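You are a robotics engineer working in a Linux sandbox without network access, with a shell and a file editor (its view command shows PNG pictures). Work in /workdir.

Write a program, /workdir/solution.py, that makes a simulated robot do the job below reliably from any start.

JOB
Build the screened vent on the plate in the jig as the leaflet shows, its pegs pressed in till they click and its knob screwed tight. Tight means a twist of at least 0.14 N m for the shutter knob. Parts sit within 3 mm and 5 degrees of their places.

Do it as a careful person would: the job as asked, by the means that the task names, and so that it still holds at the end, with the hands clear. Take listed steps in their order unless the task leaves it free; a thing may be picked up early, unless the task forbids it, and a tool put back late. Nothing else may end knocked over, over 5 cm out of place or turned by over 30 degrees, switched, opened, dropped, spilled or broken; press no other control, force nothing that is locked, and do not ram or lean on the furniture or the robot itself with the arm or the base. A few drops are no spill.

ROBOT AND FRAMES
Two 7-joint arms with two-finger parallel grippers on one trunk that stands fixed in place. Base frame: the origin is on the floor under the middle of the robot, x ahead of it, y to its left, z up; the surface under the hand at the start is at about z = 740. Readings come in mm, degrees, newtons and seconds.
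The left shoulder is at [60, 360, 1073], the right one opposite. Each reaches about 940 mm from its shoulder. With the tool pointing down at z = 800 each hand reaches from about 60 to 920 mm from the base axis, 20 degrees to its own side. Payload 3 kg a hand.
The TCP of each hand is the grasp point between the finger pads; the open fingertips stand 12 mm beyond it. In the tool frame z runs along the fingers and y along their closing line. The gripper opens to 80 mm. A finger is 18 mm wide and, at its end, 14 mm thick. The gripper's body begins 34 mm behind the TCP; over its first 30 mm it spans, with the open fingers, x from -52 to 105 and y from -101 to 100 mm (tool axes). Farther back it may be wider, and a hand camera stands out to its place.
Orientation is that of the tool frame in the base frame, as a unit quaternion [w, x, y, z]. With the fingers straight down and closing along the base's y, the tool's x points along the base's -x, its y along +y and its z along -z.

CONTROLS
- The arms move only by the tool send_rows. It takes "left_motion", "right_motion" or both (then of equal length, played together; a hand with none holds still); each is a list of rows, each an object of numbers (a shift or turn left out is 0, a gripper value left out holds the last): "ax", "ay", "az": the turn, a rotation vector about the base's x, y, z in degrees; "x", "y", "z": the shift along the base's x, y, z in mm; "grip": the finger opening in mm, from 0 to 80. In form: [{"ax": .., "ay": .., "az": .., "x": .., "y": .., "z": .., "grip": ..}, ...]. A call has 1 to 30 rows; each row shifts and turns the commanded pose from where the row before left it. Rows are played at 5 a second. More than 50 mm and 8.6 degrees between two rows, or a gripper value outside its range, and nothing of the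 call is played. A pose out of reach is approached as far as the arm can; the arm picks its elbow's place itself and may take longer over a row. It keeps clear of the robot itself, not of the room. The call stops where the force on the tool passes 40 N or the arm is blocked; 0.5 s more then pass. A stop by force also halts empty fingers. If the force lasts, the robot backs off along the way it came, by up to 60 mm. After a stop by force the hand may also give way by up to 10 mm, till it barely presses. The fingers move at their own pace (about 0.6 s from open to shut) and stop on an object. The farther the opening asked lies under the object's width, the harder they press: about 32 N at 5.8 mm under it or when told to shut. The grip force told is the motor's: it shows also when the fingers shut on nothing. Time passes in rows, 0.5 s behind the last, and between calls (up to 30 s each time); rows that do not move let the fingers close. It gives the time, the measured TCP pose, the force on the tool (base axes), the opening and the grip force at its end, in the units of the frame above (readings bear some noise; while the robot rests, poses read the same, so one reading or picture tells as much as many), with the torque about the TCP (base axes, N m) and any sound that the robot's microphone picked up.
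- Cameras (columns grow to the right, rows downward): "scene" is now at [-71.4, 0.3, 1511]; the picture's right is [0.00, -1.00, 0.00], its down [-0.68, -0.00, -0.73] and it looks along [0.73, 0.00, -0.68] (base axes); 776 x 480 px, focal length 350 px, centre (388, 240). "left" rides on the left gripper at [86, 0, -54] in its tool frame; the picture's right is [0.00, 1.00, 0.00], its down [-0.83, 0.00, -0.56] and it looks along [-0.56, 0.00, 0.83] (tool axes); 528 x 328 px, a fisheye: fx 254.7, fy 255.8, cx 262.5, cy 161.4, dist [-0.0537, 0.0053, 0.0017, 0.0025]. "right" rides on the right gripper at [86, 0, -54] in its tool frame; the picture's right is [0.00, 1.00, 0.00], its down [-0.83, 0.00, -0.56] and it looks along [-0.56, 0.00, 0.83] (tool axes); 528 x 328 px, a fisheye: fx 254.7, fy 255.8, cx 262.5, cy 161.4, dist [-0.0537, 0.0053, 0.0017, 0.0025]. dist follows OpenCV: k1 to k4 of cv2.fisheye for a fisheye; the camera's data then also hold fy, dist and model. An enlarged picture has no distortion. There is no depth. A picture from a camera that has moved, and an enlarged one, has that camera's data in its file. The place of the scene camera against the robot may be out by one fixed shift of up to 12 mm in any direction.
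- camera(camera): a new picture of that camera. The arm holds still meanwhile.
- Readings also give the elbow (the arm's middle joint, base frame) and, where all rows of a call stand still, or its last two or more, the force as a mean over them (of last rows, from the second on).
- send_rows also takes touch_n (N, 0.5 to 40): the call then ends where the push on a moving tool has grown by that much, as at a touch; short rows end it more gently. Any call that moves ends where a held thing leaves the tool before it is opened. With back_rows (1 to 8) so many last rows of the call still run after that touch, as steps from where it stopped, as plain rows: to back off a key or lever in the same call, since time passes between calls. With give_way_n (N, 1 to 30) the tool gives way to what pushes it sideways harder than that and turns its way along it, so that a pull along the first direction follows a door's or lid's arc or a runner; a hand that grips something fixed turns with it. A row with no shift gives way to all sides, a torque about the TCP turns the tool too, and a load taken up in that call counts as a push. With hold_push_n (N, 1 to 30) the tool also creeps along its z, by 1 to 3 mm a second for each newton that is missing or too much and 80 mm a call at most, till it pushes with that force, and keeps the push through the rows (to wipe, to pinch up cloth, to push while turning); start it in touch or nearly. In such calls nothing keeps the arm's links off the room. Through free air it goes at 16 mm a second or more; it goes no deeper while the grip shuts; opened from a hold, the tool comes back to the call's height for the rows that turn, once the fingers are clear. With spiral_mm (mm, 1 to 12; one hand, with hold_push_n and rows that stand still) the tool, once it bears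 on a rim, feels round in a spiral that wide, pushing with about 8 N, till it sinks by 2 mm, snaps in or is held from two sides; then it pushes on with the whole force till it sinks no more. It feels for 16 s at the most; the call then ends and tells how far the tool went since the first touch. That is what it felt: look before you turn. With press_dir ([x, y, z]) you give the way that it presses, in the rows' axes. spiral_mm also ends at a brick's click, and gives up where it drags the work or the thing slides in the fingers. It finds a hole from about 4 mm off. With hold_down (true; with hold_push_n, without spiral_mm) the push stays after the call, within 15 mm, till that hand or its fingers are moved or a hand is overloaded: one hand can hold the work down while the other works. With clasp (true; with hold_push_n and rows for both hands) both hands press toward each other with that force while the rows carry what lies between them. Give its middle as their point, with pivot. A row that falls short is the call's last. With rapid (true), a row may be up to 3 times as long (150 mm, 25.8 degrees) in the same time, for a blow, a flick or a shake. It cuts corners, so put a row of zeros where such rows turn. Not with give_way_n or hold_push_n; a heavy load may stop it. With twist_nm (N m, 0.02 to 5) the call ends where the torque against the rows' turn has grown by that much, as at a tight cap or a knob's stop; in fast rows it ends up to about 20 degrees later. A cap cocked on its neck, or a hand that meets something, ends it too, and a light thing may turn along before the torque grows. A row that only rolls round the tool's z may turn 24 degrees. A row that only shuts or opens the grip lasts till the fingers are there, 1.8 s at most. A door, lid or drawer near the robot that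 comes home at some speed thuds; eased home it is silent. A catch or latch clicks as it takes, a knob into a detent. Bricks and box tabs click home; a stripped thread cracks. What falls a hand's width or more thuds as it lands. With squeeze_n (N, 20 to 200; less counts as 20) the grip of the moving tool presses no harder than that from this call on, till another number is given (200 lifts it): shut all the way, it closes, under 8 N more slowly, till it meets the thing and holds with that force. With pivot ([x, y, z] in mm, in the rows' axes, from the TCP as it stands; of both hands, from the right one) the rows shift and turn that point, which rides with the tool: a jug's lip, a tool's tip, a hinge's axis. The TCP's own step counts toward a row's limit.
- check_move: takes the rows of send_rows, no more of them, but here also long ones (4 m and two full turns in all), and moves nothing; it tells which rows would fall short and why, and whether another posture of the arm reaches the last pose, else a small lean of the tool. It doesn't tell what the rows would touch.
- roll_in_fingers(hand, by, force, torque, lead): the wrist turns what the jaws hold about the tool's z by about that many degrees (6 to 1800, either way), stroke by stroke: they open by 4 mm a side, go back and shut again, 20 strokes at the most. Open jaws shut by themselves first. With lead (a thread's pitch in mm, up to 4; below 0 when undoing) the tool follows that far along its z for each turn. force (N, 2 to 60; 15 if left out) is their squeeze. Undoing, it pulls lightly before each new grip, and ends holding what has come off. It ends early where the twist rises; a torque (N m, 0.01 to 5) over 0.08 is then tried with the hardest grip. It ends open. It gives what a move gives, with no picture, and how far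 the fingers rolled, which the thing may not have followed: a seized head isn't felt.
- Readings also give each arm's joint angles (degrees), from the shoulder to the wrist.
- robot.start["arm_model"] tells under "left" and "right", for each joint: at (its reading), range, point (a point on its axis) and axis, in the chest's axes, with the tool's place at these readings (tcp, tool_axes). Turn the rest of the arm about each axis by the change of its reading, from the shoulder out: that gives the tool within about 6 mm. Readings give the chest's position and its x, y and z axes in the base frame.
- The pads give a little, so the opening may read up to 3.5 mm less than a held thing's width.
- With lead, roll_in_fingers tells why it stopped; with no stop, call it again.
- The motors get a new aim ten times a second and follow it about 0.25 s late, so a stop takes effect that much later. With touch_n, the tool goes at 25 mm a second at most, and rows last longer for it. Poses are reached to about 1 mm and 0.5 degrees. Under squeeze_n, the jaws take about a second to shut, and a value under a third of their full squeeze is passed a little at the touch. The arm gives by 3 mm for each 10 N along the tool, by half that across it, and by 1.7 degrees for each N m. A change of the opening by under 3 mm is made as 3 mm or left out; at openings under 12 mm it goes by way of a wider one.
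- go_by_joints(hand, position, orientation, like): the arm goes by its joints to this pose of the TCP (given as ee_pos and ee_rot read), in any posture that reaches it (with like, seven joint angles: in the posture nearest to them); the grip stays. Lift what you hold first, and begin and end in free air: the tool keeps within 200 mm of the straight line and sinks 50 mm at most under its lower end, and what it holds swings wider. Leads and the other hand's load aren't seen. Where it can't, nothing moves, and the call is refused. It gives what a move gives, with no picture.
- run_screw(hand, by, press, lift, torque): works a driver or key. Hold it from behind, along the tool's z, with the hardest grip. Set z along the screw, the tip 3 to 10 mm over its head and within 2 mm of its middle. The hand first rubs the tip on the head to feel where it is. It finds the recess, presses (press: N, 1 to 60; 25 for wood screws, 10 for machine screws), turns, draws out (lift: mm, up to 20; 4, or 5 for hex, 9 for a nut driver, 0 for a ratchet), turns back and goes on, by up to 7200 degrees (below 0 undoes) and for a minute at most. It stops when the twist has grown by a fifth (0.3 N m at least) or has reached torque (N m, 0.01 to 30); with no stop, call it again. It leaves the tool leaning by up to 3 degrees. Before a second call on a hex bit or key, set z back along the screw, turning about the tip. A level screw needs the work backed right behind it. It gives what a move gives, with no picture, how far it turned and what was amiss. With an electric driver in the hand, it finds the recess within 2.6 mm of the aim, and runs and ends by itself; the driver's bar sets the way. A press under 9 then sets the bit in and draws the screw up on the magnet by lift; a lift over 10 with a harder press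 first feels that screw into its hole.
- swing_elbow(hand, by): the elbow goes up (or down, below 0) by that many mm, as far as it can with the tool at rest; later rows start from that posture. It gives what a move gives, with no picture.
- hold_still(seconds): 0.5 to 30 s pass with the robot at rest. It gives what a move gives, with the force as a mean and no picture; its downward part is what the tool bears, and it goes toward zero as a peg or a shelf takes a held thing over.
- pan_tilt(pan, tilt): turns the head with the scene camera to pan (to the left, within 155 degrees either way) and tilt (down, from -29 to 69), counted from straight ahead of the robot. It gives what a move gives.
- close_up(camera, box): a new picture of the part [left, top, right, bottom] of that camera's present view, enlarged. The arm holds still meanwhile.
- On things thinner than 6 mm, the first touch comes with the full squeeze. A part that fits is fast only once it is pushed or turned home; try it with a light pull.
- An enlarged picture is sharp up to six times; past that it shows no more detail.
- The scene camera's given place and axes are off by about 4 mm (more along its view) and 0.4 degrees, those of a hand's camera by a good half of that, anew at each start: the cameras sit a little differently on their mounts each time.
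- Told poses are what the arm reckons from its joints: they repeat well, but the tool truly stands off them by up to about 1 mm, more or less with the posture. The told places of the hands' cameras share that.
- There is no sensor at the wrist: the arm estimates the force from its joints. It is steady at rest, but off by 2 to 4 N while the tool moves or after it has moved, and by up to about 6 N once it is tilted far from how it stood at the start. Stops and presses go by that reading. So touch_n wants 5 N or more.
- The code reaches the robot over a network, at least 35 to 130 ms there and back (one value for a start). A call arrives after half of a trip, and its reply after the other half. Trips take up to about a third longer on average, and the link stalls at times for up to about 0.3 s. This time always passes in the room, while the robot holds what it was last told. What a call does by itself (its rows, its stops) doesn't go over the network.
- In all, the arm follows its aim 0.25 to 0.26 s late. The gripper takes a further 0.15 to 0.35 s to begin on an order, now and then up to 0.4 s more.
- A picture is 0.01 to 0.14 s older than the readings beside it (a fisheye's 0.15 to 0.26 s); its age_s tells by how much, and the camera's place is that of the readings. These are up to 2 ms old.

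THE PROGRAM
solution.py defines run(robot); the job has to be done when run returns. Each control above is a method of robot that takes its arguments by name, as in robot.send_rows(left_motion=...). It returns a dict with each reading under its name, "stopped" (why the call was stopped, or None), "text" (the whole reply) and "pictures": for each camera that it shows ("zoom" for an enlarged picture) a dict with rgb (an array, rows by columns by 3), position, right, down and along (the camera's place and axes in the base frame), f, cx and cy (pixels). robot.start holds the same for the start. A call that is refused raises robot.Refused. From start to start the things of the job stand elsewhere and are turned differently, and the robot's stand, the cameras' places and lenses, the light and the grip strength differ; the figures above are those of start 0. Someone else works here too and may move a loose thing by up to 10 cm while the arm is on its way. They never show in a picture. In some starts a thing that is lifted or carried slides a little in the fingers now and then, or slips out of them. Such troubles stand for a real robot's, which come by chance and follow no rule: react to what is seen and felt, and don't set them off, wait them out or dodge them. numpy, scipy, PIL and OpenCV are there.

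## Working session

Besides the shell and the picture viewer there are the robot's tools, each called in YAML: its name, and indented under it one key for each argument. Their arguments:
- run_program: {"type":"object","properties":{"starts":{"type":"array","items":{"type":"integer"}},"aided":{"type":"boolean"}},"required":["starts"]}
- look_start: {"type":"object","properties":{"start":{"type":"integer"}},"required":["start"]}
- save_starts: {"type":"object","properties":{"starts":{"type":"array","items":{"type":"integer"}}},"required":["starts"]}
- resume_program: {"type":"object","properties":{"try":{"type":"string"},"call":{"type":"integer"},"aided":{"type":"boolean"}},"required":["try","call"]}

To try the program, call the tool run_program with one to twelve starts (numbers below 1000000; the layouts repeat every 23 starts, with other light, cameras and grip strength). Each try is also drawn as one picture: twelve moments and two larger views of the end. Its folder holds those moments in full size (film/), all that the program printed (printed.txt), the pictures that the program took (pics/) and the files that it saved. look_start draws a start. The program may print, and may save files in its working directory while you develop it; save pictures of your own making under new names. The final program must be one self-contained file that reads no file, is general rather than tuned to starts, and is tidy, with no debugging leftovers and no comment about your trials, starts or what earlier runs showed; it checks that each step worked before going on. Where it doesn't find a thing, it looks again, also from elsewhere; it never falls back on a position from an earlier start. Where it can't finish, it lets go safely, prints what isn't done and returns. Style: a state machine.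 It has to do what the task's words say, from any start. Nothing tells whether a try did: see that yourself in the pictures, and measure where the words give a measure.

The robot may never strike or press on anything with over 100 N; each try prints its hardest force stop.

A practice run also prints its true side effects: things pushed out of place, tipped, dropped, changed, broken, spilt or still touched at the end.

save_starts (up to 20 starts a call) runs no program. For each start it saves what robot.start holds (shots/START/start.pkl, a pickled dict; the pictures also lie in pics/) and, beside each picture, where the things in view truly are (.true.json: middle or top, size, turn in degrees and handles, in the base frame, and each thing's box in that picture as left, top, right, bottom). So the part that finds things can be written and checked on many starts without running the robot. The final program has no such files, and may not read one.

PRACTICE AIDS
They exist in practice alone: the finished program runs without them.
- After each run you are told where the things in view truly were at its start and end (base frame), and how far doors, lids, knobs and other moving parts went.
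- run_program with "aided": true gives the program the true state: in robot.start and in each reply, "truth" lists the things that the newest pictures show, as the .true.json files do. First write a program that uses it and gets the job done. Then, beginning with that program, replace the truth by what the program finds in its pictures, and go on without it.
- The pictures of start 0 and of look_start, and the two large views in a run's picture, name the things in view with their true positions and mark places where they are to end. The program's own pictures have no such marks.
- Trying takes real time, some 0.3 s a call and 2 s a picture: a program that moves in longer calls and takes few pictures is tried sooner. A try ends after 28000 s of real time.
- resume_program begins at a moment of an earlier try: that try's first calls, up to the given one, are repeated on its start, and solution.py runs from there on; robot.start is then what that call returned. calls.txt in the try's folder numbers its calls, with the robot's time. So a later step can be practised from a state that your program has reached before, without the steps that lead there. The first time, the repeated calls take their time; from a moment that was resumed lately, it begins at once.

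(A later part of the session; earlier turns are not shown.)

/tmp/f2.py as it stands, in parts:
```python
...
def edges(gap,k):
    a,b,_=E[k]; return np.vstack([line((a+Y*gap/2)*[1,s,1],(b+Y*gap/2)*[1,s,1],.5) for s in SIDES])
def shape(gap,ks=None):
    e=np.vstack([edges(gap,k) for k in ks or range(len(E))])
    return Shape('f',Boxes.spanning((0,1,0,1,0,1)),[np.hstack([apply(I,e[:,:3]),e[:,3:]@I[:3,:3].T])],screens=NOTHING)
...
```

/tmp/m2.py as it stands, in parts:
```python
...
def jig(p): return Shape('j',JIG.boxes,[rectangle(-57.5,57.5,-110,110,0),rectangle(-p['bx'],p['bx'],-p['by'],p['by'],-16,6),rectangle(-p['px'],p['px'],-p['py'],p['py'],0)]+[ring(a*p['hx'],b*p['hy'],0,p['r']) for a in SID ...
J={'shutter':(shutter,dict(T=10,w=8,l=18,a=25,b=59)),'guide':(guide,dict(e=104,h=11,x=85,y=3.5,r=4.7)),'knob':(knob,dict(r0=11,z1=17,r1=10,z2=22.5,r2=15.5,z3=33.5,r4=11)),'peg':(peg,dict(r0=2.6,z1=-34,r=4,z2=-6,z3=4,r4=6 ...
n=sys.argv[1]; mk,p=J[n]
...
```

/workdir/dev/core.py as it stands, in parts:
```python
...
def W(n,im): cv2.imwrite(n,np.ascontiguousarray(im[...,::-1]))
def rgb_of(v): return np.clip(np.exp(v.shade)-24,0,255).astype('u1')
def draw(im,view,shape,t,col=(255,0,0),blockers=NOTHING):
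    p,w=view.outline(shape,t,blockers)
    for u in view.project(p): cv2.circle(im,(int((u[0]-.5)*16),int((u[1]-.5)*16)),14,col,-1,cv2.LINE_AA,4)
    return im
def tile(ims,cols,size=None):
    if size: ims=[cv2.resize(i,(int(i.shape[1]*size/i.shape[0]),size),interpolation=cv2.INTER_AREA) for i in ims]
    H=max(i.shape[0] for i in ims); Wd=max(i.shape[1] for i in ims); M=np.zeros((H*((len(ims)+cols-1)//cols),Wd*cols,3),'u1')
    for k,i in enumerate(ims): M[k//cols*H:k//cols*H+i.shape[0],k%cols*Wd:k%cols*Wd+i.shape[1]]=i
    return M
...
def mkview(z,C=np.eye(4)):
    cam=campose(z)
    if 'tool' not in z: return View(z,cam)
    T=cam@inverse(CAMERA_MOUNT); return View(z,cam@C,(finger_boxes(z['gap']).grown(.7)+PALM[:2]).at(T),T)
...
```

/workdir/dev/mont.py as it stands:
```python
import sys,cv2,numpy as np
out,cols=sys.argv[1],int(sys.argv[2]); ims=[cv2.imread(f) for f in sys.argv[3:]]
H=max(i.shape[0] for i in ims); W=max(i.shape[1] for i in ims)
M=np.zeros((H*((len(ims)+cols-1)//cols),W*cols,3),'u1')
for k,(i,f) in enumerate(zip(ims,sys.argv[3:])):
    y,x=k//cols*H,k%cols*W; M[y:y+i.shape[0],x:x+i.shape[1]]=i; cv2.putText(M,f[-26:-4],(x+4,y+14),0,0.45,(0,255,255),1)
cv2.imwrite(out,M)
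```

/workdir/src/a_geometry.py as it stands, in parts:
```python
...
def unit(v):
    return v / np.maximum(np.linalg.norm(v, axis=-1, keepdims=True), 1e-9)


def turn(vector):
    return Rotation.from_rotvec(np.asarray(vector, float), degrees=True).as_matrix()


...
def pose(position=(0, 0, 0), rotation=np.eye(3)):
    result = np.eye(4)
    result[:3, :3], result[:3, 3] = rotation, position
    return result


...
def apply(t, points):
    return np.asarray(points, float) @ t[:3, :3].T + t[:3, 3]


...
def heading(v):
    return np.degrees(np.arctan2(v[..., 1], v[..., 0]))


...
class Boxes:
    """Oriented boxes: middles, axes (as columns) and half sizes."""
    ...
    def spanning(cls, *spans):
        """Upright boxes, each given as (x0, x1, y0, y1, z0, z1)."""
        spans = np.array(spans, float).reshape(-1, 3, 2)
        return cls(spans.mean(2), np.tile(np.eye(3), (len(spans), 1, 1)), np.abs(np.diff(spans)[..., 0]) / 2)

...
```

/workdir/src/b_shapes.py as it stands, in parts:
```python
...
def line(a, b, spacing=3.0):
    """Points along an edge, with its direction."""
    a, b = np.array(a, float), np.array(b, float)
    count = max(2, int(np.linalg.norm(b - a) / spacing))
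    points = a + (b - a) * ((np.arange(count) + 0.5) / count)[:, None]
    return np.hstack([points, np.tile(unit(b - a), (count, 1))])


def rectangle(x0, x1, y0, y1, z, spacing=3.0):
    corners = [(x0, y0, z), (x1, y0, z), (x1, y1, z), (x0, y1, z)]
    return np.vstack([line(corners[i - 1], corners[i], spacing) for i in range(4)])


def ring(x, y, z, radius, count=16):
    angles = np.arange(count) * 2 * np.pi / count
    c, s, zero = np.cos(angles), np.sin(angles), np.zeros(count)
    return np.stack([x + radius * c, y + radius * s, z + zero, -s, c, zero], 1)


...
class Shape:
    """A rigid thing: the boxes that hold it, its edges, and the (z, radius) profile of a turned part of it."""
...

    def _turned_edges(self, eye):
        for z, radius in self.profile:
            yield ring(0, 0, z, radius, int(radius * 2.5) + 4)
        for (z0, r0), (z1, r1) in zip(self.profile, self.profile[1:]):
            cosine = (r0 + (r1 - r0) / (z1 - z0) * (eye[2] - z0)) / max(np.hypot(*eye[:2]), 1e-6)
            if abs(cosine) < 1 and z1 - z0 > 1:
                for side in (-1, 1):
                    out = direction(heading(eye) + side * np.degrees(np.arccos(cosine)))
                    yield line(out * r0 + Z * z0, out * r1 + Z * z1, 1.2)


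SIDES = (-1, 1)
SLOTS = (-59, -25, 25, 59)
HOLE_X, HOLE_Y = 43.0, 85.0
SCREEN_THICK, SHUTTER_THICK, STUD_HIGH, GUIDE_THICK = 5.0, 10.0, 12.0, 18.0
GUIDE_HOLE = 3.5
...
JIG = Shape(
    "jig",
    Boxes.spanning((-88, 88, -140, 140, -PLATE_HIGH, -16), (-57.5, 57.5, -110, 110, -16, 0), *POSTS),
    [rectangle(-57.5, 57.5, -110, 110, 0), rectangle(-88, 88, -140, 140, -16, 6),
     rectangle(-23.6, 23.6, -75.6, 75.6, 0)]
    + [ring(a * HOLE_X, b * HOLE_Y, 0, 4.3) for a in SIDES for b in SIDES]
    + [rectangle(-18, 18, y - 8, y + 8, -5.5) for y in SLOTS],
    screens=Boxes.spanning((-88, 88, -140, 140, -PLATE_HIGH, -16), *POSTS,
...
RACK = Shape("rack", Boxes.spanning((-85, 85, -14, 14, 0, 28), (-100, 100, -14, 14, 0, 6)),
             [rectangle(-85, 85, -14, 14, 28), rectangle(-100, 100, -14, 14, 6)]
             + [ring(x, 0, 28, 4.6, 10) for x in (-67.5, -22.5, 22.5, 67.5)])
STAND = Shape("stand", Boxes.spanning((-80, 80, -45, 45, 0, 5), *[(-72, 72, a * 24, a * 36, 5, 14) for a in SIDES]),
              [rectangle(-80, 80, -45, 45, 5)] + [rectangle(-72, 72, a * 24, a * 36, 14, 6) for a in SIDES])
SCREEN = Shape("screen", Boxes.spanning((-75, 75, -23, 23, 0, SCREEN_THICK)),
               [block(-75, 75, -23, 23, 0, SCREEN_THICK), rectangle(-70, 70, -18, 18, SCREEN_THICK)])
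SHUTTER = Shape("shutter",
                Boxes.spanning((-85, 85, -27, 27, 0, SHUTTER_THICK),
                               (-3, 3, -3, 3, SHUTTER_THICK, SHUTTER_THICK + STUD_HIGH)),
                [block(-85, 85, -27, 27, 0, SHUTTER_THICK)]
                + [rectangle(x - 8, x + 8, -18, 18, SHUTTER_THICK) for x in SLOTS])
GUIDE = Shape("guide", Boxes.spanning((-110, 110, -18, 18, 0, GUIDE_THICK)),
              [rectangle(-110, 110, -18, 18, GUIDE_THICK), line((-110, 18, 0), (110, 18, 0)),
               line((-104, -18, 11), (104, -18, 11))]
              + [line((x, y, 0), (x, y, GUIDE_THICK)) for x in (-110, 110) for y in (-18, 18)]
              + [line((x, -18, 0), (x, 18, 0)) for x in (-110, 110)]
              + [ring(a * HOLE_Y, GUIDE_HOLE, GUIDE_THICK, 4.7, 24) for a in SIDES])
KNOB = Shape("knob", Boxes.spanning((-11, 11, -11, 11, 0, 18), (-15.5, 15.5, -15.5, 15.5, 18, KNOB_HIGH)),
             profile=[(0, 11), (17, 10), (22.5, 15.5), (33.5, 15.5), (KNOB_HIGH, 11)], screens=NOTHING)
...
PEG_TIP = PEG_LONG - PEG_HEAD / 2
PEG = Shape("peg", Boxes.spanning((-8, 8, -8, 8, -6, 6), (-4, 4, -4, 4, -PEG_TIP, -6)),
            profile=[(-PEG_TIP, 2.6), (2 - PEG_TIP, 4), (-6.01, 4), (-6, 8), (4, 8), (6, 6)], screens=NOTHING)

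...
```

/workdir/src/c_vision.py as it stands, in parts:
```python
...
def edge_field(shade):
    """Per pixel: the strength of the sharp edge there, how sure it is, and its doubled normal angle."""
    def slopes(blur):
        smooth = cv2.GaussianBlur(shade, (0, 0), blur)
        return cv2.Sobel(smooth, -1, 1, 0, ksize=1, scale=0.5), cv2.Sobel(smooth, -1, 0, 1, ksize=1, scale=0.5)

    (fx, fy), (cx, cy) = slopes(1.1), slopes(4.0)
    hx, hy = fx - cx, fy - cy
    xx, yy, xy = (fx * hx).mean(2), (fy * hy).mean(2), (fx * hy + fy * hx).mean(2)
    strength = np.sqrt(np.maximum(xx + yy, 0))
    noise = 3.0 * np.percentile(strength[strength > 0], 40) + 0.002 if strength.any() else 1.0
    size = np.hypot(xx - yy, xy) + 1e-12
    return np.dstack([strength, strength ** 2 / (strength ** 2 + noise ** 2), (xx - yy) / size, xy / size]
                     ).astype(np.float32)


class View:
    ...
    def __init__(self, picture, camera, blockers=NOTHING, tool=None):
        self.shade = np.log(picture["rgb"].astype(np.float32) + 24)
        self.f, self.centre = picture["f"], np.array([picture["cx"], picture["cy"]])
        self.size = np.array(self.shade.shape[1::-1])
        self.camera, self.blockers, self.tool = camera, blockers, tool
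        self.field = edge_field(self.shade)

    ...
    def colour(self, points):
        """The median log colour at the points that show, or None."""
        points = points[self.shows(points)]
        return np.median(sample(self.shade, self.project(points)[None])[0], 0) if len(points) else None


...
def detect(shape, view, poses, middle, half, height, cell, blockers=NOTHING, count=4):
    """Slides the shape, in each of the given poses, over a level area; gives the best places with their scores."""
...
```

View /tmp/a.png

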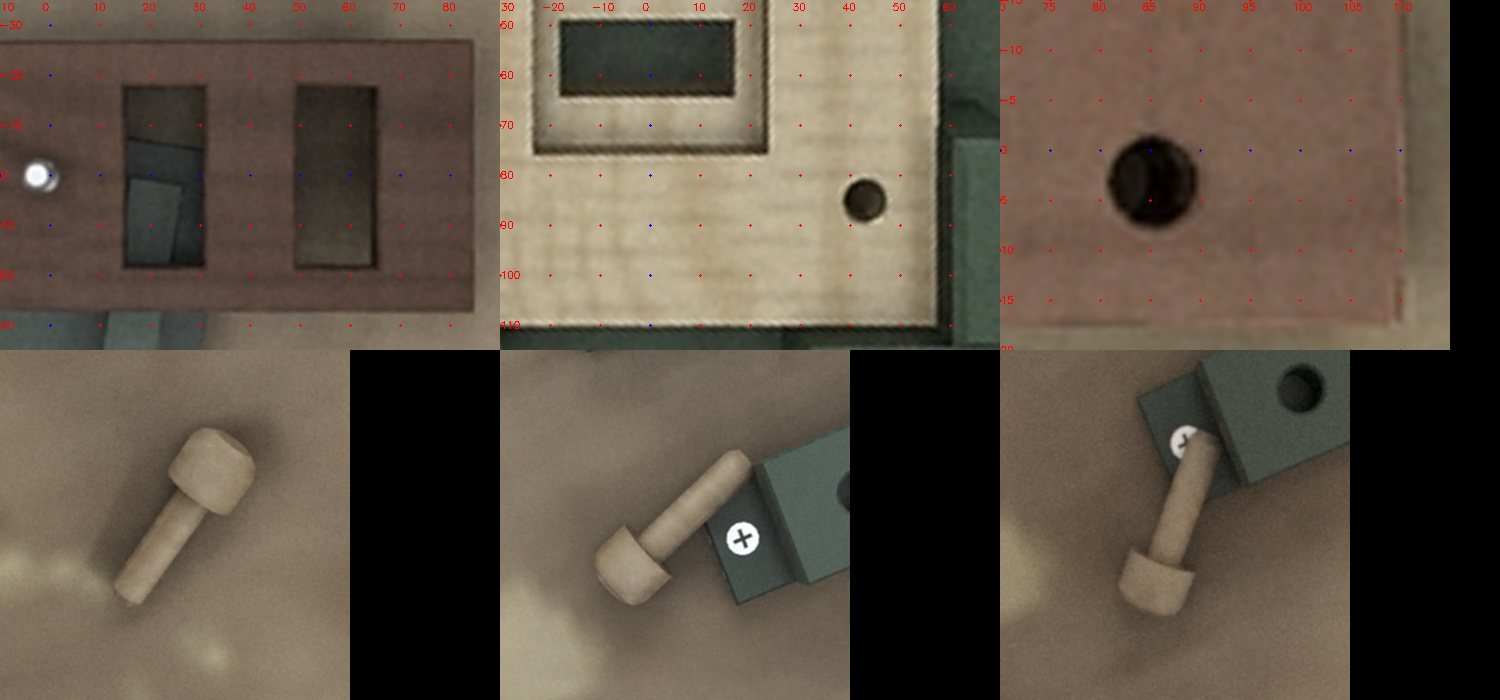

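```bash
cd /workdir && rm -f /tmp/a.png && python - <<'E'
s=open('src/c_vision.py').read()
s=s.replace('''    (fx, fy), (cx, cy) = slopes(1.1), slopes(4.0)
    hx, hy = fx - cx, fy - cy
''','''    fx, fy, cx, cy = np.array([*slopes(1.1), *slopes(4.0)]) / (cv2.GaussianBlur(shade, (0, 0), 5.0) + 24)
    hx, hy = fx - cx, fy - cy
''')
s=s.replace('self.shade = np.log(picture["rgb"].astype(np.float32) + 24)','self.shade = picture["rgb"].astype(np.float32)')
s=s.replace('The median log colour','The median colour')
open('src/c_vision.py','w').write(s)
s=open('dev/core.py').read()
s=s.replace("np.clip(np.exp(v.shade)-24,0,255)","v.shade")
open('dev/core.py','w').write(s)
s=open('src/b_shapes.py').read()
s=s.replace("SLOTS = (-59, -25, 25, 59)","SLOTS = (-57, -23, 23, 57)").replace("(4, 8), (6, 6)]","(3, 8), (6, 5)]")
open('src/b_shapes.py','w').write(s)
E
sed -i 's/a=25,b=59/a=23,b=57/g; s/z3=4,r4=6/z3=3,r4=5/' /tmp/m2.py
python /tmp/m1.py; for n in shutter guide peg jig; do OMP_NUM_THREADS=1 python /tmp/m2.py $n & done; wait
```

```text
jig 7 score [0.71 0.75 0.76] err [-0.43 -0.61  0.06] [0.49 0.51 0.63] tool [-0.15  0.7  -0.63] max [0.8 1.6 1.6]
screen 8 score [0.82 0.86 0.88] err [-0.43 -0.24 -0.19] [0.26 0.55 0.38] tool [-0.39  0.31 -0.09] max [1.  1.  0.8]
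shutter 8 score [0.56 0.62 0.66] err [-0.68 -0.66  0.85] [0.45 0.55 0.75] tool [-0.15  0.63 -1.18] max [1.2 1.2 2.5]
guide 16 score [0.47 0.57 0.69] err [-0.17 -0.97 -0.59] [0.62 0.7  0.79] tool [-0.41  0.89  0.4 ] max [1.2 2.2 2.1]
knob 8 score [0.59 0.69 0.77] err [-0.42  0.01  0.46] [0.45 0.6  0.69] tool [-0.31  0.13 -0.47] max [1.1 1.3 1.8]
peg 32 score [0.33 0.48 0.6 ] err [-0.6  -0.09 -0.42] [0.84 0.82 3.79] tool [-0.83  0.29  0.13] max [ 3.1  1.6 10.8]
shutter 0.618
shutter 0.71 {'T': 11.5, 'w': 8.3, 'l': 18.12, 'a': 23.92, 'b': 57.8}
guide 0.572
guide 0.607 {'e': 102.2, 'h': 11.3, 'x': 85.52, 'y': 3.5, 'r': 4.3}
peg 0.48
peg 0.535 {'r0': 1.2, 'z1': -36.18, 'r': 4, 'z2': -6.7, 'z3': 5.1, 'r4': 2.8}
jig 0.739
jig 0.763 {'bx': 88, 'by': 140, 'px': 23.6, 'py': 75.72, 'hx': 43, 'hy': 85, 'r': 3.9, 'l': 17.6, 'w': 6.62, 'd': -5.5, 'a': 23, 'b': 57}/workdir/src/b_shapes.py:53: RuntimeWarning: divide by zero encountered in scalar divide
  cosine = (r0 + (r1 - r0) / (z1 - z0) * (eye[2] - z0)) / max(np.hypot(*eye[:2]), 1e-6)
```

```bash
cd /workdir && rm -f /tmp/a.png && python dev/mont.py /tmp/m.png 3 runs/004_start0/peg.png runs/004_start0/peg2.png runs/004_start0/shutter.png runs/006_start0/g0.png runs/006_start0/ss.png runs/004_start0/jigside.png; python -c "
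import cv2; i=cv2.imread('/tmp/m.png'); print(i.shape); s=1500/i.shape[1]; cv2.imwrite('/tmp/a.png',cv2.resize(i,None,fx=s,fy=s,interpolation=cv2.INTER_AREA))"
```

```text
(1056, 1584, 3)
```

View /tmp/a.png

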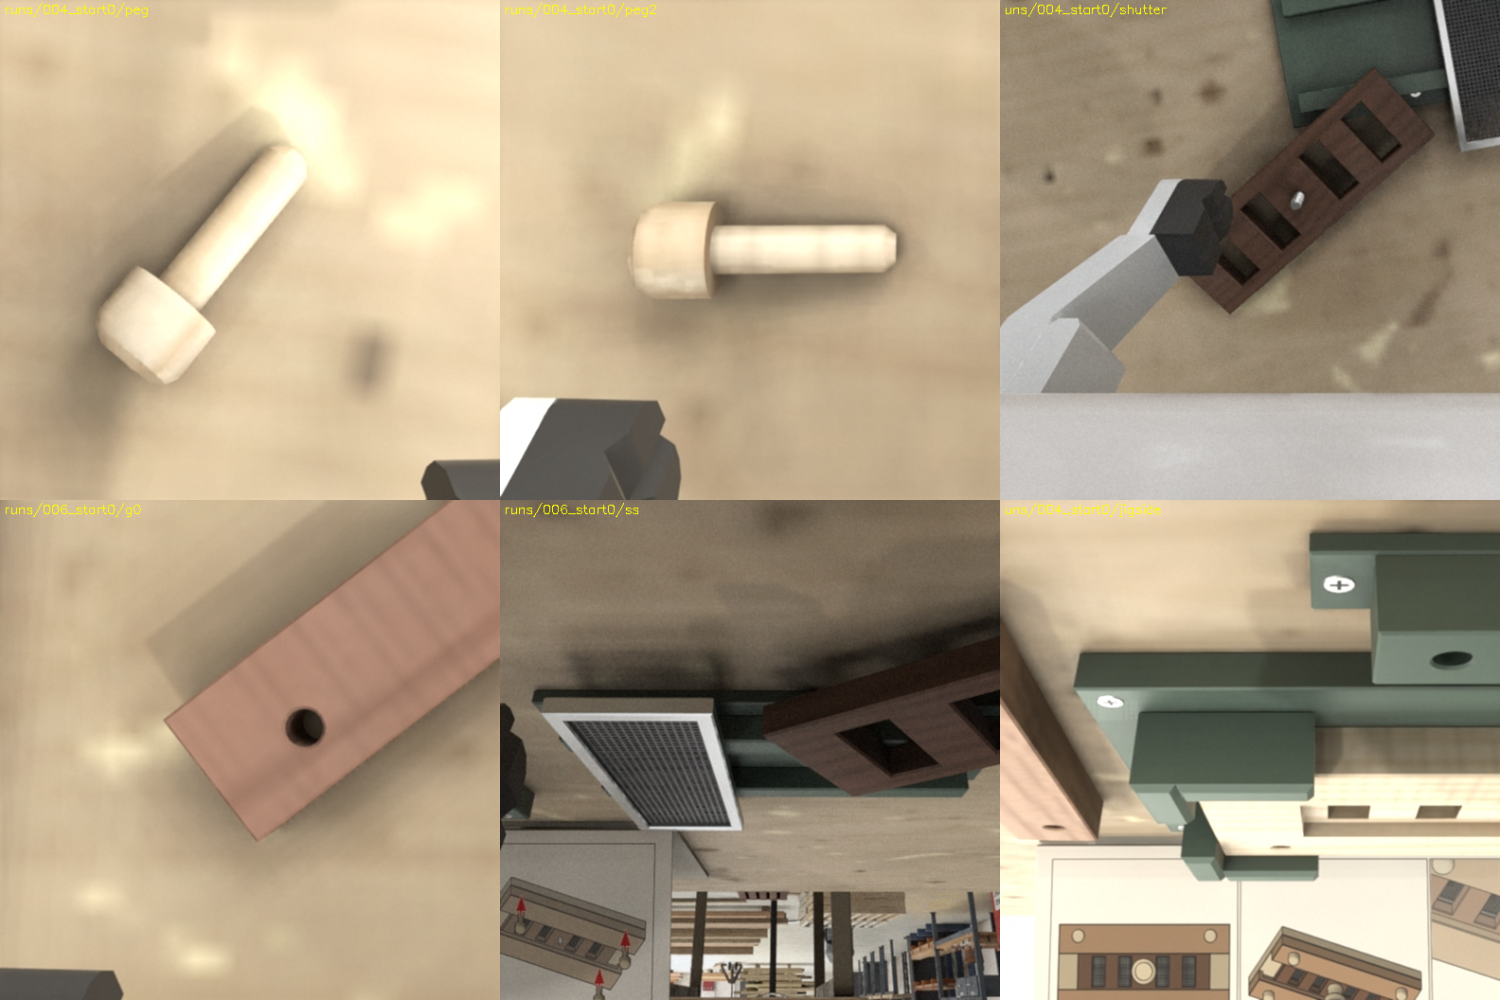

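```bash
cd /workdir && rm -f /tmp/a.png && python - <<'E'
s=open('src/b_shapes.py').read()
old=s[s.index("    def _turned_edges"):s.index("        for (z0, r0), (z1, r1) in zip")]
new='''    def _turned_edges(self, eye):
        """The rings that are sharp or lie on the silhouette, and the silhouette's lines between them."""
        normals = np.vstack([(-1, 0), unit(np.diff(self.profile, axis=0))[:, ::-1] * [-1, 1], (1, 0)])
        for (z, radius), below, above in zip(self.profile, normals, normals[1:]):
            edge = ring(0, 0, z, radius, int(radius * 4) + 4)
            sight = np.column_stack([np.full(len(edge), eye[2] - z), edge[:, :2] @ eye[:2] / radius - radius])
            yield edge[((sight @ below) * (sight @ above) < 0) | (below @ above < 0.5)]
'''
s=s.replace(old,new)
s=s.replace("SLOTS = (-57, -23, 23, 57)","SLOTS = (-57.5, -23.7, 23.7, 57.5)").replace("5.0, 10.0, 12.0, 18.0","5.0, 11.0, 11.0, 18.0")
s=s.replace("(2 - PEG_TIP, 4)","(1.6 - PEG_TIP, 4)").replace("(3, 8), (6, 5)]","(3.6, 8), (6, 5.6)]")
s=s.replace("line((-104, -18, 11), (104, -18, 11))]","line((-102, -18, 11.3), (102, -18, 11.3))]").replace("GUIDE_THICK, 4.7, 24","GUIDE_THICK, 4.5, 24").replace("0, 4.3) for a","0, 4.1) for a")
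s=s.replace("rectangle(-18, 18, y - 8, y + 8, -5.5)","rectangle(-17.8, 17.8, y - 7.8, y + 7.8, -5.5)")
open('src/b_shapes.py','w').write(s)
E
python /tmp/m1.py
cat > /tmp/s1.py <<'E'
import sys,time; sys.path.insert(0,'dev')
from core import *
def lying(sh,step):
    z={SCREEN:754,SHUTTER:746,GUIDE:740,STAND:740,RACK:740,JIG:768}[sh]
    rng={GUIDE:(0,180),JIG:(-20,21),RACK:(70,111),STAND:(70,111)}.get(sh,(0,180))
    return [pose((0,0,z),turn(Z*a)) for a in np.arange(*rng,step)],z+np.median(sh.edges[:,2])
S={'insect screen':SCREEN,'slotted shutter':SHUTTER,'rebated guide':GUIDE,'headed peg':PEG,'shutter knob':KNOB,'vent plate':JIG}
ims=[]
for f in (0,24,26,27,28,30,34,41):
    d=pickle.load(open(f'data/{f}.pkl','rb')); v=mkview(d['wide']); t0=time.time(); bl=NOTHING; im=rgb_of(v); o=[]
    for sh in (JIG,RACK,SCREEN,SHUTTER,GUIDE,GUIDE,STAND):
        ps,h=lying(sh,3); C=detect(sh,v,ps,np.array([720,0,0]),(300,560),h,3.0,bl,count=3)
        Fs=sorted((fit(sh,t,[v],bl,freedom=(6,6,.1,.1 if sh is not SHUTTER else 4,.1 if sh is not SHUTTER else 4,4),reach=6) for s,t in C),key=lambda f:-f.score); F=Fs[0]
        e=min([np.array(t['centre'][:2])-F.pose[:2,3] for t in d['truth'] if S[t['name']] is sh] or [np.zeros(2)],key=np.linalg.norm)
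        o.append('%s %.2f/%.2f f%.2f/%.2f e%s'%(sh.name[:3],C[0][0],C[1][0],F.score,Fs[1].score,e.round(0))); draw(im,v,sh,F.pose,blockers=bl); bl=bl+sh.boxes.at(F.pose)
    print(f,' '.join(o),'%.1f'%(time.time()-t0)); ims.append(im[100:330,60:700]); pickle.dump(bl,open(f'/tmp/bl{f}.pkl','wb')) if 0 else None
W('/tmp/a.png',tile(ims,2))
E
python /tmp/s1.py
```

```text
jig 7 score [0.75 0.8  0.8 ] err [-0.42 -0.6   0.03] [0.49 0.5  0.63] tool [-0.15  0.66 -0.59] max [0.8 1.5 1.6]
screen 8 score [0.82 0.86 0.88] err [-0.43 -0.24 -0.19] [0.26 0.55 0.38] tool [-0.39  0.31 -0.09] max [1.  1.  0.8]
shutter 8 score [0.6  0.69 0.74] err [-0.79 -0.4  -0.42] [0.31 0.59 0.59] tool [-0.84  0.45 -0.07] max [1.4 1.1 1.4]
guide 16 score [0.48 0.58 0.7 ] err [-0.21 -0.97 -0.49] [0.61 0.7  0.73] tool [-0.4   0.88  0.28] max [1.2 2.2 1.6]
knob 8 score [0.71 0.77 0.82] err [-0.36 -0.02  0.27] [0.49 0.59 0.78] tool [-0.45  0.14 -0.23] max [1.1 1.3 1.7]
peg 32 score [0.43 0.59 0.71] err [-0.68 -0.13 -4.4 ] [1.03 0.9  4.51] tool [-2.51  0.28  3.78] max [ 3.4  1.9 13.6]
0 jig 0.55/0.35 f0.57/0.42 e[18. -2.] rac 0.50/0.37 f0.52/0.45 e[0. 0.] scr 0.54/0.39 f0.59/0.44 e[16.  1.] shu 0.45/0.34 f0.58/0.44 e[13.  1.] gui 0.39/0.37 f0.54/0.45 e[17. -7.] gui 0.37/0.36 f0.45/0.29 e[14. -8.] sta 0.25/0.24 f0.59/0.33 e[0. 0.] 1.5
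24 jig 0.56/0.33 f0.63/0.42 e[-12. -18.] rac 0.40/0.31 f0.45/0.39 e[0. 0.] scr 0.59/0.44 f0.62/0.44 e[-13. -18.] shu 0.56/0.41 f0.59/0.43 e[-22. -21.] gui 0.51/0.49 f0.52/0.47 e[-11. -20.] gui 0.38/0.34 f0.43/0.21 e[-11. -22.] sta 0.22/0.21 f0.52/0.30 e[0. 0.] 1.5
26 jig 0.54/0.35 f0.60/0.45 e[14.  6.] rac 0.39/0.30 f0.52/0.46 e[0. 0.] scr 0.59/0.47 f0.60/0.52 e[14.  8.] shu 0.39/0.31 f0.50/0.43 e[21. 11.] gui 0.43/0.40 f0.50/0.43 e[13.  4.] gui 0.35/0.27 f0.58/0.58 e[13.  3.] sta 0.38/0.26 f0.57/0.42 e[0. 0.] 1.4
27 jig 0.51/0.33 f0.62/0.43 e[0. 0.] rac 0.37/0.32 f0.54/0.44 e[0. 0.] scr 0.57/0.48 f0.56/0.56 e[5. 2.] shu 0.49/0.36 f0.54/0.40 e[-4. -1.] gui 0.60/0.52 f0.64/0.56 e[ 4. -2.] gui 0.52/0.42 f0.47/0.42 e[ 3. -1.] sta 0.20/0.20 f0.53/0.35 e[0. 0.] 1.3
28 jig 0.55/0.34 f0.62/0.43 e[ -8. -11.] rac 0.46/0.34 f0.50/0.42 e[0. 0.] scr 0.59/0.49 f0.59/0.48 e[ -8. -10.] shu 0.39/0.29 f0.58/0.41 e[-10.  -8.] gui 0.51/0.47 f0.52/0.46 e[ -9. -12.] gui 0.35/0.30 f0.48/0.44 e[ -9. -11.] sta 0.28/0.26 f0.53/0.51 e[0. 0.] 1.3
30 jig 0.55/0.32 f0.63/0.42 e[-5. -3.] rac 0.51/0.39 f0.56/0.50 e[0. 0.] scr 0.64/0.51 f0.67/0.52 e[-5. -3.] shu 0.35/0.27 f0.56/0.42 e[-11.  -4.] gui 0.51/0.47 f0.51/0.47 e[-4. -2.] gui 0.47/0.43 f0.47/0.47 e[-4. -1.] sta 0.28/0.23 f0.56/0.55 e[0. 0.] 1.3
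34 jig 0.52/0.33 f0.63/0.42 e[-8. -1.] rac 0.46/0.35 f0.49/0.49 e[0. 0.] scr 0.65/0.49 f0.66/0.55 e[-9. -0.] shu 0.42/0.29 f0.53/0.45 e[-5.  2.] gui 0.49/0.45 f0.52/0.45 e[-6. -4.] gui 0.31/0.26 f0.42/0.41 e[-8. -1.] sta 0.34/0.23 f0.56/0.52 e[0. 0.] 1.3
41 jig 0.52/0.34 f0.59/0.45 e[ -2. -12.] rac 0.47/0.35 f0.54/0.47 e[0. 0.] scr 0.51/0.40 f0.55/0.35 e[-3. -9.] shu 0.39/0.39 f0.50/0.49 e[ 3. -9.] gui 0.50/0.45 f0.49/0.46 e[ -3. -15.] gui 0.39/0.34 f0.49/0.45 e[ -1. -14.] sta 0.28/0.24 f0.53/0.50 e[0. 0.] 1.3
```

View /tmp/a.png

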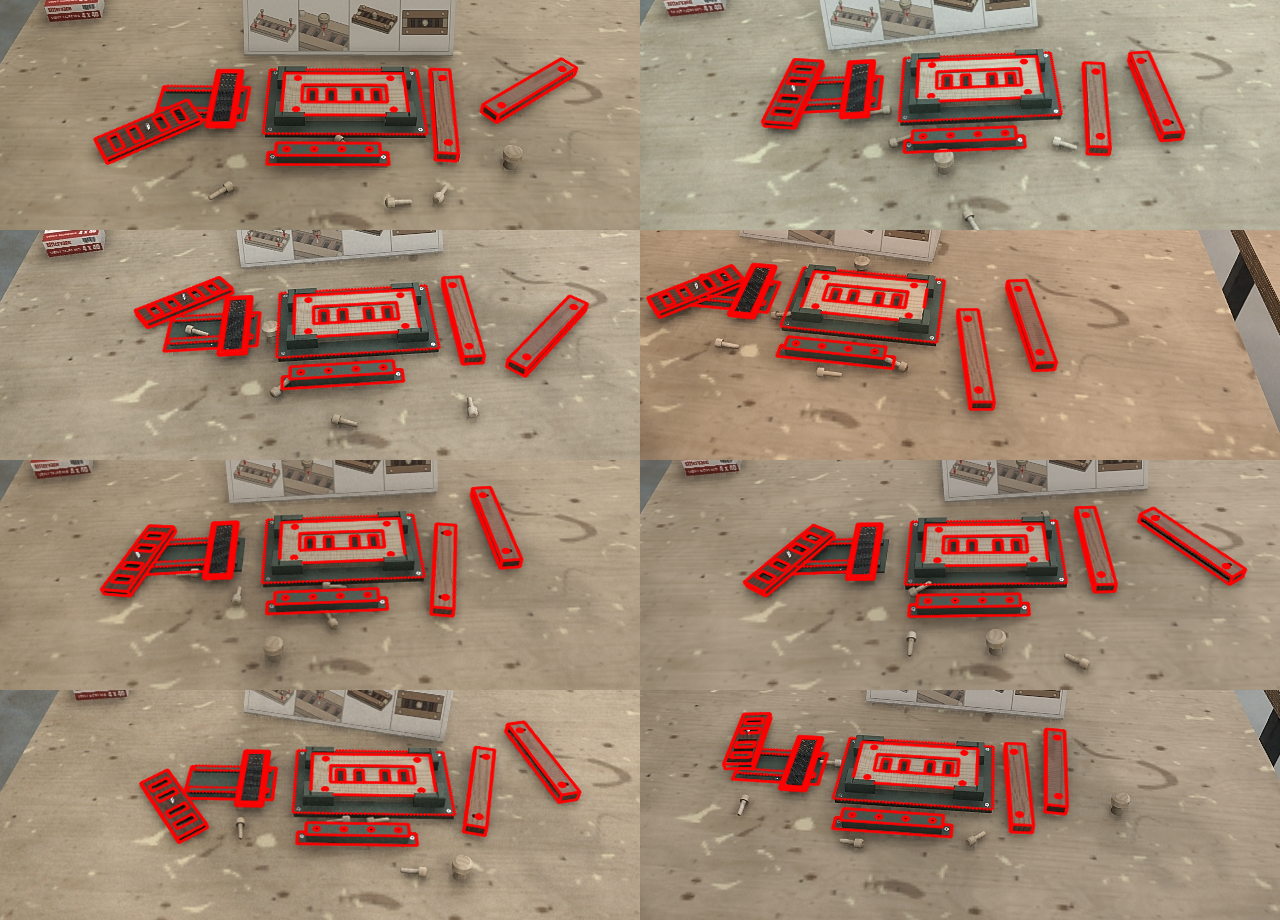

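```bash
cd /workdir && rm -f /tmp/a.png && grep -h leaflet -A0 shots/*/pics/*.true.json | python -c "
import sys,json
for l in sys.stdin:
    try: print([t for t in json.loads(l)['things'] if t['name']=='leaflet'])
    except Exception as e: print(e)" | head -5; cat > /tmp/s2.py <<'E'
import sys,time; sys.path.insert(0,'dev')
from core import *
def lying(sh,step):
    z={SCREEN:754,SHUTTER:746,GUIDE:740,STAND:740,RACK:740,JIG:768}[sh]
    rng={GUIDE:(0,180),JIG:(-20,21),RACK:(70,111),STAND:(70,111)}.get(sh,(0,180))
    return [pose((0,0,z),turn(Z*a)) for a in np.arange(*rng,step)],z+np.median(sh.edges[:,2])
S={'insect screen':SCREEN,'slotted shutter':SHUTTER,'rebated guide':GUIDE,'headed peg':PEG,'shutter knob':KNOB,'vent plate':JIG}
Wd=404; L=pose((0,0,0),turn(Y*26))
def lf(y0,z0,y1,z1): return line(apply(L,(0,y0,z0)),apply(L,(0,y1,z1)),5)
LEAF=Shape('leaflet',Boxes.spanning((0,4,-202,202,0,290)).at(L),[lf(-202,0,202,0),lf(-202,0,-202,130),lf(202,0,202,130),lf(-194,7,194,7),lf(-194,133,194,133)]+[lf(y,7,y,133) for y in (-194,-97,0,97,194)],screens=NOTHING)
ims=[]
for f in (0,24,26,27,28,30,34,41):
    d=pickle.load(open(f'data/{f}.pkl','rb')); v=mkview(d['wide']); t0=time.time(); bl=NOTHING; im=rgb_of(v); o=[]
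    for sh in (JIG,RACK,SCREEN,SHUTTER,GUIDE,GUIDE,STAND):
        ps,h=lying(sh,3); C=detect(sh,v,ps,np.array([720,0,0]),(300,560),h,3.0,bl,count=3)
        F=max((fit(sh,t,[v],bl,freedom=(6,6,.1,.1 if sh is not SHUTTER else 4,.1 if sh is not SHUTTER else 4,4),reach=6) for s,t in C),key=lambda f:f.score)
        bl=bl+sh.boxes.at(F.pose)
        if sh is SCREEN: off=np.array([t['centre'] for t in d['truth'] if S[t['name']] is sh][0][:2])-F.pose[:2,3]
        if sh is JIG: J=F.pose
    C=detect(LEAF,v,[pose((0,0,740),turn(Z*a)) for a in range(-24,25,3)],J[:3,3]+X*130,(90,200),790,4.0,bl,count=4)
    F=max((fit(LEAF,t,[v],bl,freedom=(10,10,.1,.1,.1,4),reach=12) for s,t in C),key=lambda f:f.score)
    print(f,'leaf',np.round([c[0] for c in C],2),'%.2f'%F.score,(F.pose[:2,3]+off).round(),heading(F.pose[:3,0]).round()); ims.append(draw(im,v,LEAF,F.pose)[:170,200:560])
    for sh in (PEG,KNOB):
        R=[]
        for z,(x,y) in zip(d['tiles'],[(x,y) for x in (560,830) for y in (450,150,-150,-450)]):
            u=mkview(z); ps=[pose((0,0,748),turn(Z*a)@turn(Y*82)) for a in range(0,360,10)] if sh is PEG else [pose((0,0,740))]
            for s,t in detect(sh,u,ps,np.array([x,y,0]),(140,155),748 if sh is PEG else 765,1.5,bl,count=4):
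                F=fit(sh,t,[u],bl,freedom=(3,3,.1,5,5,6) if sh is PEG else (3,3,.1,.1,.1,.1),reach=2.5)
                c=apply(F.pose,Z*(-15 if sh is PEG else 18))[:2]+off
                e=min(np.linalg.norm(np.array(t['centre'][:2])-c) for t in d['truth'] if S[t['name']] is sh)
                R.append((s,F.score,e))
        R.sort(key=lambda r:-r[0]*r[1]); print('  ',sh.name,' '.join('%.2f/%.2f%s'%(s,g,'*' if e<12 else '') for s,g,e in R[:8 if sh is PEG else 3]),'%.1f'%(time.time()-t0))
W('/tmp/a.png',tile(ims,4))
E
python /tmp/s2.py
```

```text
0 leaf [0.41 0.38 0.29 0.29] 0.46 [960. -38.] -0.0
   peg 0.42/0.52* 0.43/0.50* 0.45/0.39* 0.32/0.42 0.26/0.39 0.26/0.38 0.30/0.33 0.27/0.36 3.0
   knob 0.31/0.43* 0.34/0.40* 0.23/0.27 4.3
24 leaf [0.31 0.27 0.22 0.2 ] 0.36 [963.  52.] 7.0
   peg 0.43/0.46* 0.40/0.42* 0.35/0.38* 0.24/0.47* 0.30/0.35* 0.30/0.33* 0.24/0.38 0.22/0.37 3.0
   knob 0.24/0.51* 0.16/0.28* 0.11/0.12 4.4
26 leaf [0.35 0.28 0.23 0.18] 0.40 [1015.  -12.] 2.0
   peg 0.46/0.47* 0.32/0.42* 0.23/0.51* 0.17/0.29 0.19/0.25* 0.25/0.18 0.19/0.18 0.18/0.18 3.3
   knob 0.22/0.41* 0.11/0.24 0.13/0.13 4.7
27 leaf [0.31 0.31 0.27 0.18] 0.40 [987. 270.] -4.0
   peg 0.49/0.41* 0.44/0.44* 0.40/0.41 0.44/0.37 0.44/0.37 0.44/0.36 0.43/0.37 0.39/0.39 3.1
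   knob 0.27/0.46* 0.27/0.22 0.27/0.19 4.3
28 leaf [0.32 0.25 0.22 0.2 ] 0.35 [975. -17.] -1.0
   peg 0.46/0.36* 0.40/0.37* 0.33/0.41* 0.35/0.35* 0.30/0.30 0.19/0.40 0.22/0.30 0.26/0.22 3.2
   knob 0.37/0.47* 0.18/0.18 0.19/0.15 4.7
30 leaf [0.31 0.27 0.24 0.18] 0.35 [ 995. -161.] 2.0
   peg 0.51/0.57* 0.46/0.50* 0.45/0.38* 0.35/0.35 0.27/0.31* 0.27/0.26 0.15/0.45 0.26/0.26 3.6
   knob 0.33/0.51* 0.23/0.27* 0.19/0.17 5.0
34 leaf [0.29 0.24 0.18 0.17] 0.33 [996. -23.] -13.0
   peg 0.47/0.55* 0.36/0.45* 0.37/0.26* 0.28/0.33* 0.26/0.32 0.23/0.34 0.22/0.34 0.20/0.28 3.3
   knob 0.32/0.39* 0.14/0.21* 0.14/0.15 4.8
41 leaf [0.34 0.25 0.23 0.19] 0.42 [1033.   -5.] -4.0
   peg 0.47/0.49* 0.42/0.44* 0.50/0.32* 0.40/0.37* 0.27/0.43* 0.23/0.45 0.22/0.43 0.30/0.24* 3.2
   knob 0.27/0.35* 0.28/0.18 0.22/0.18 4.6
```

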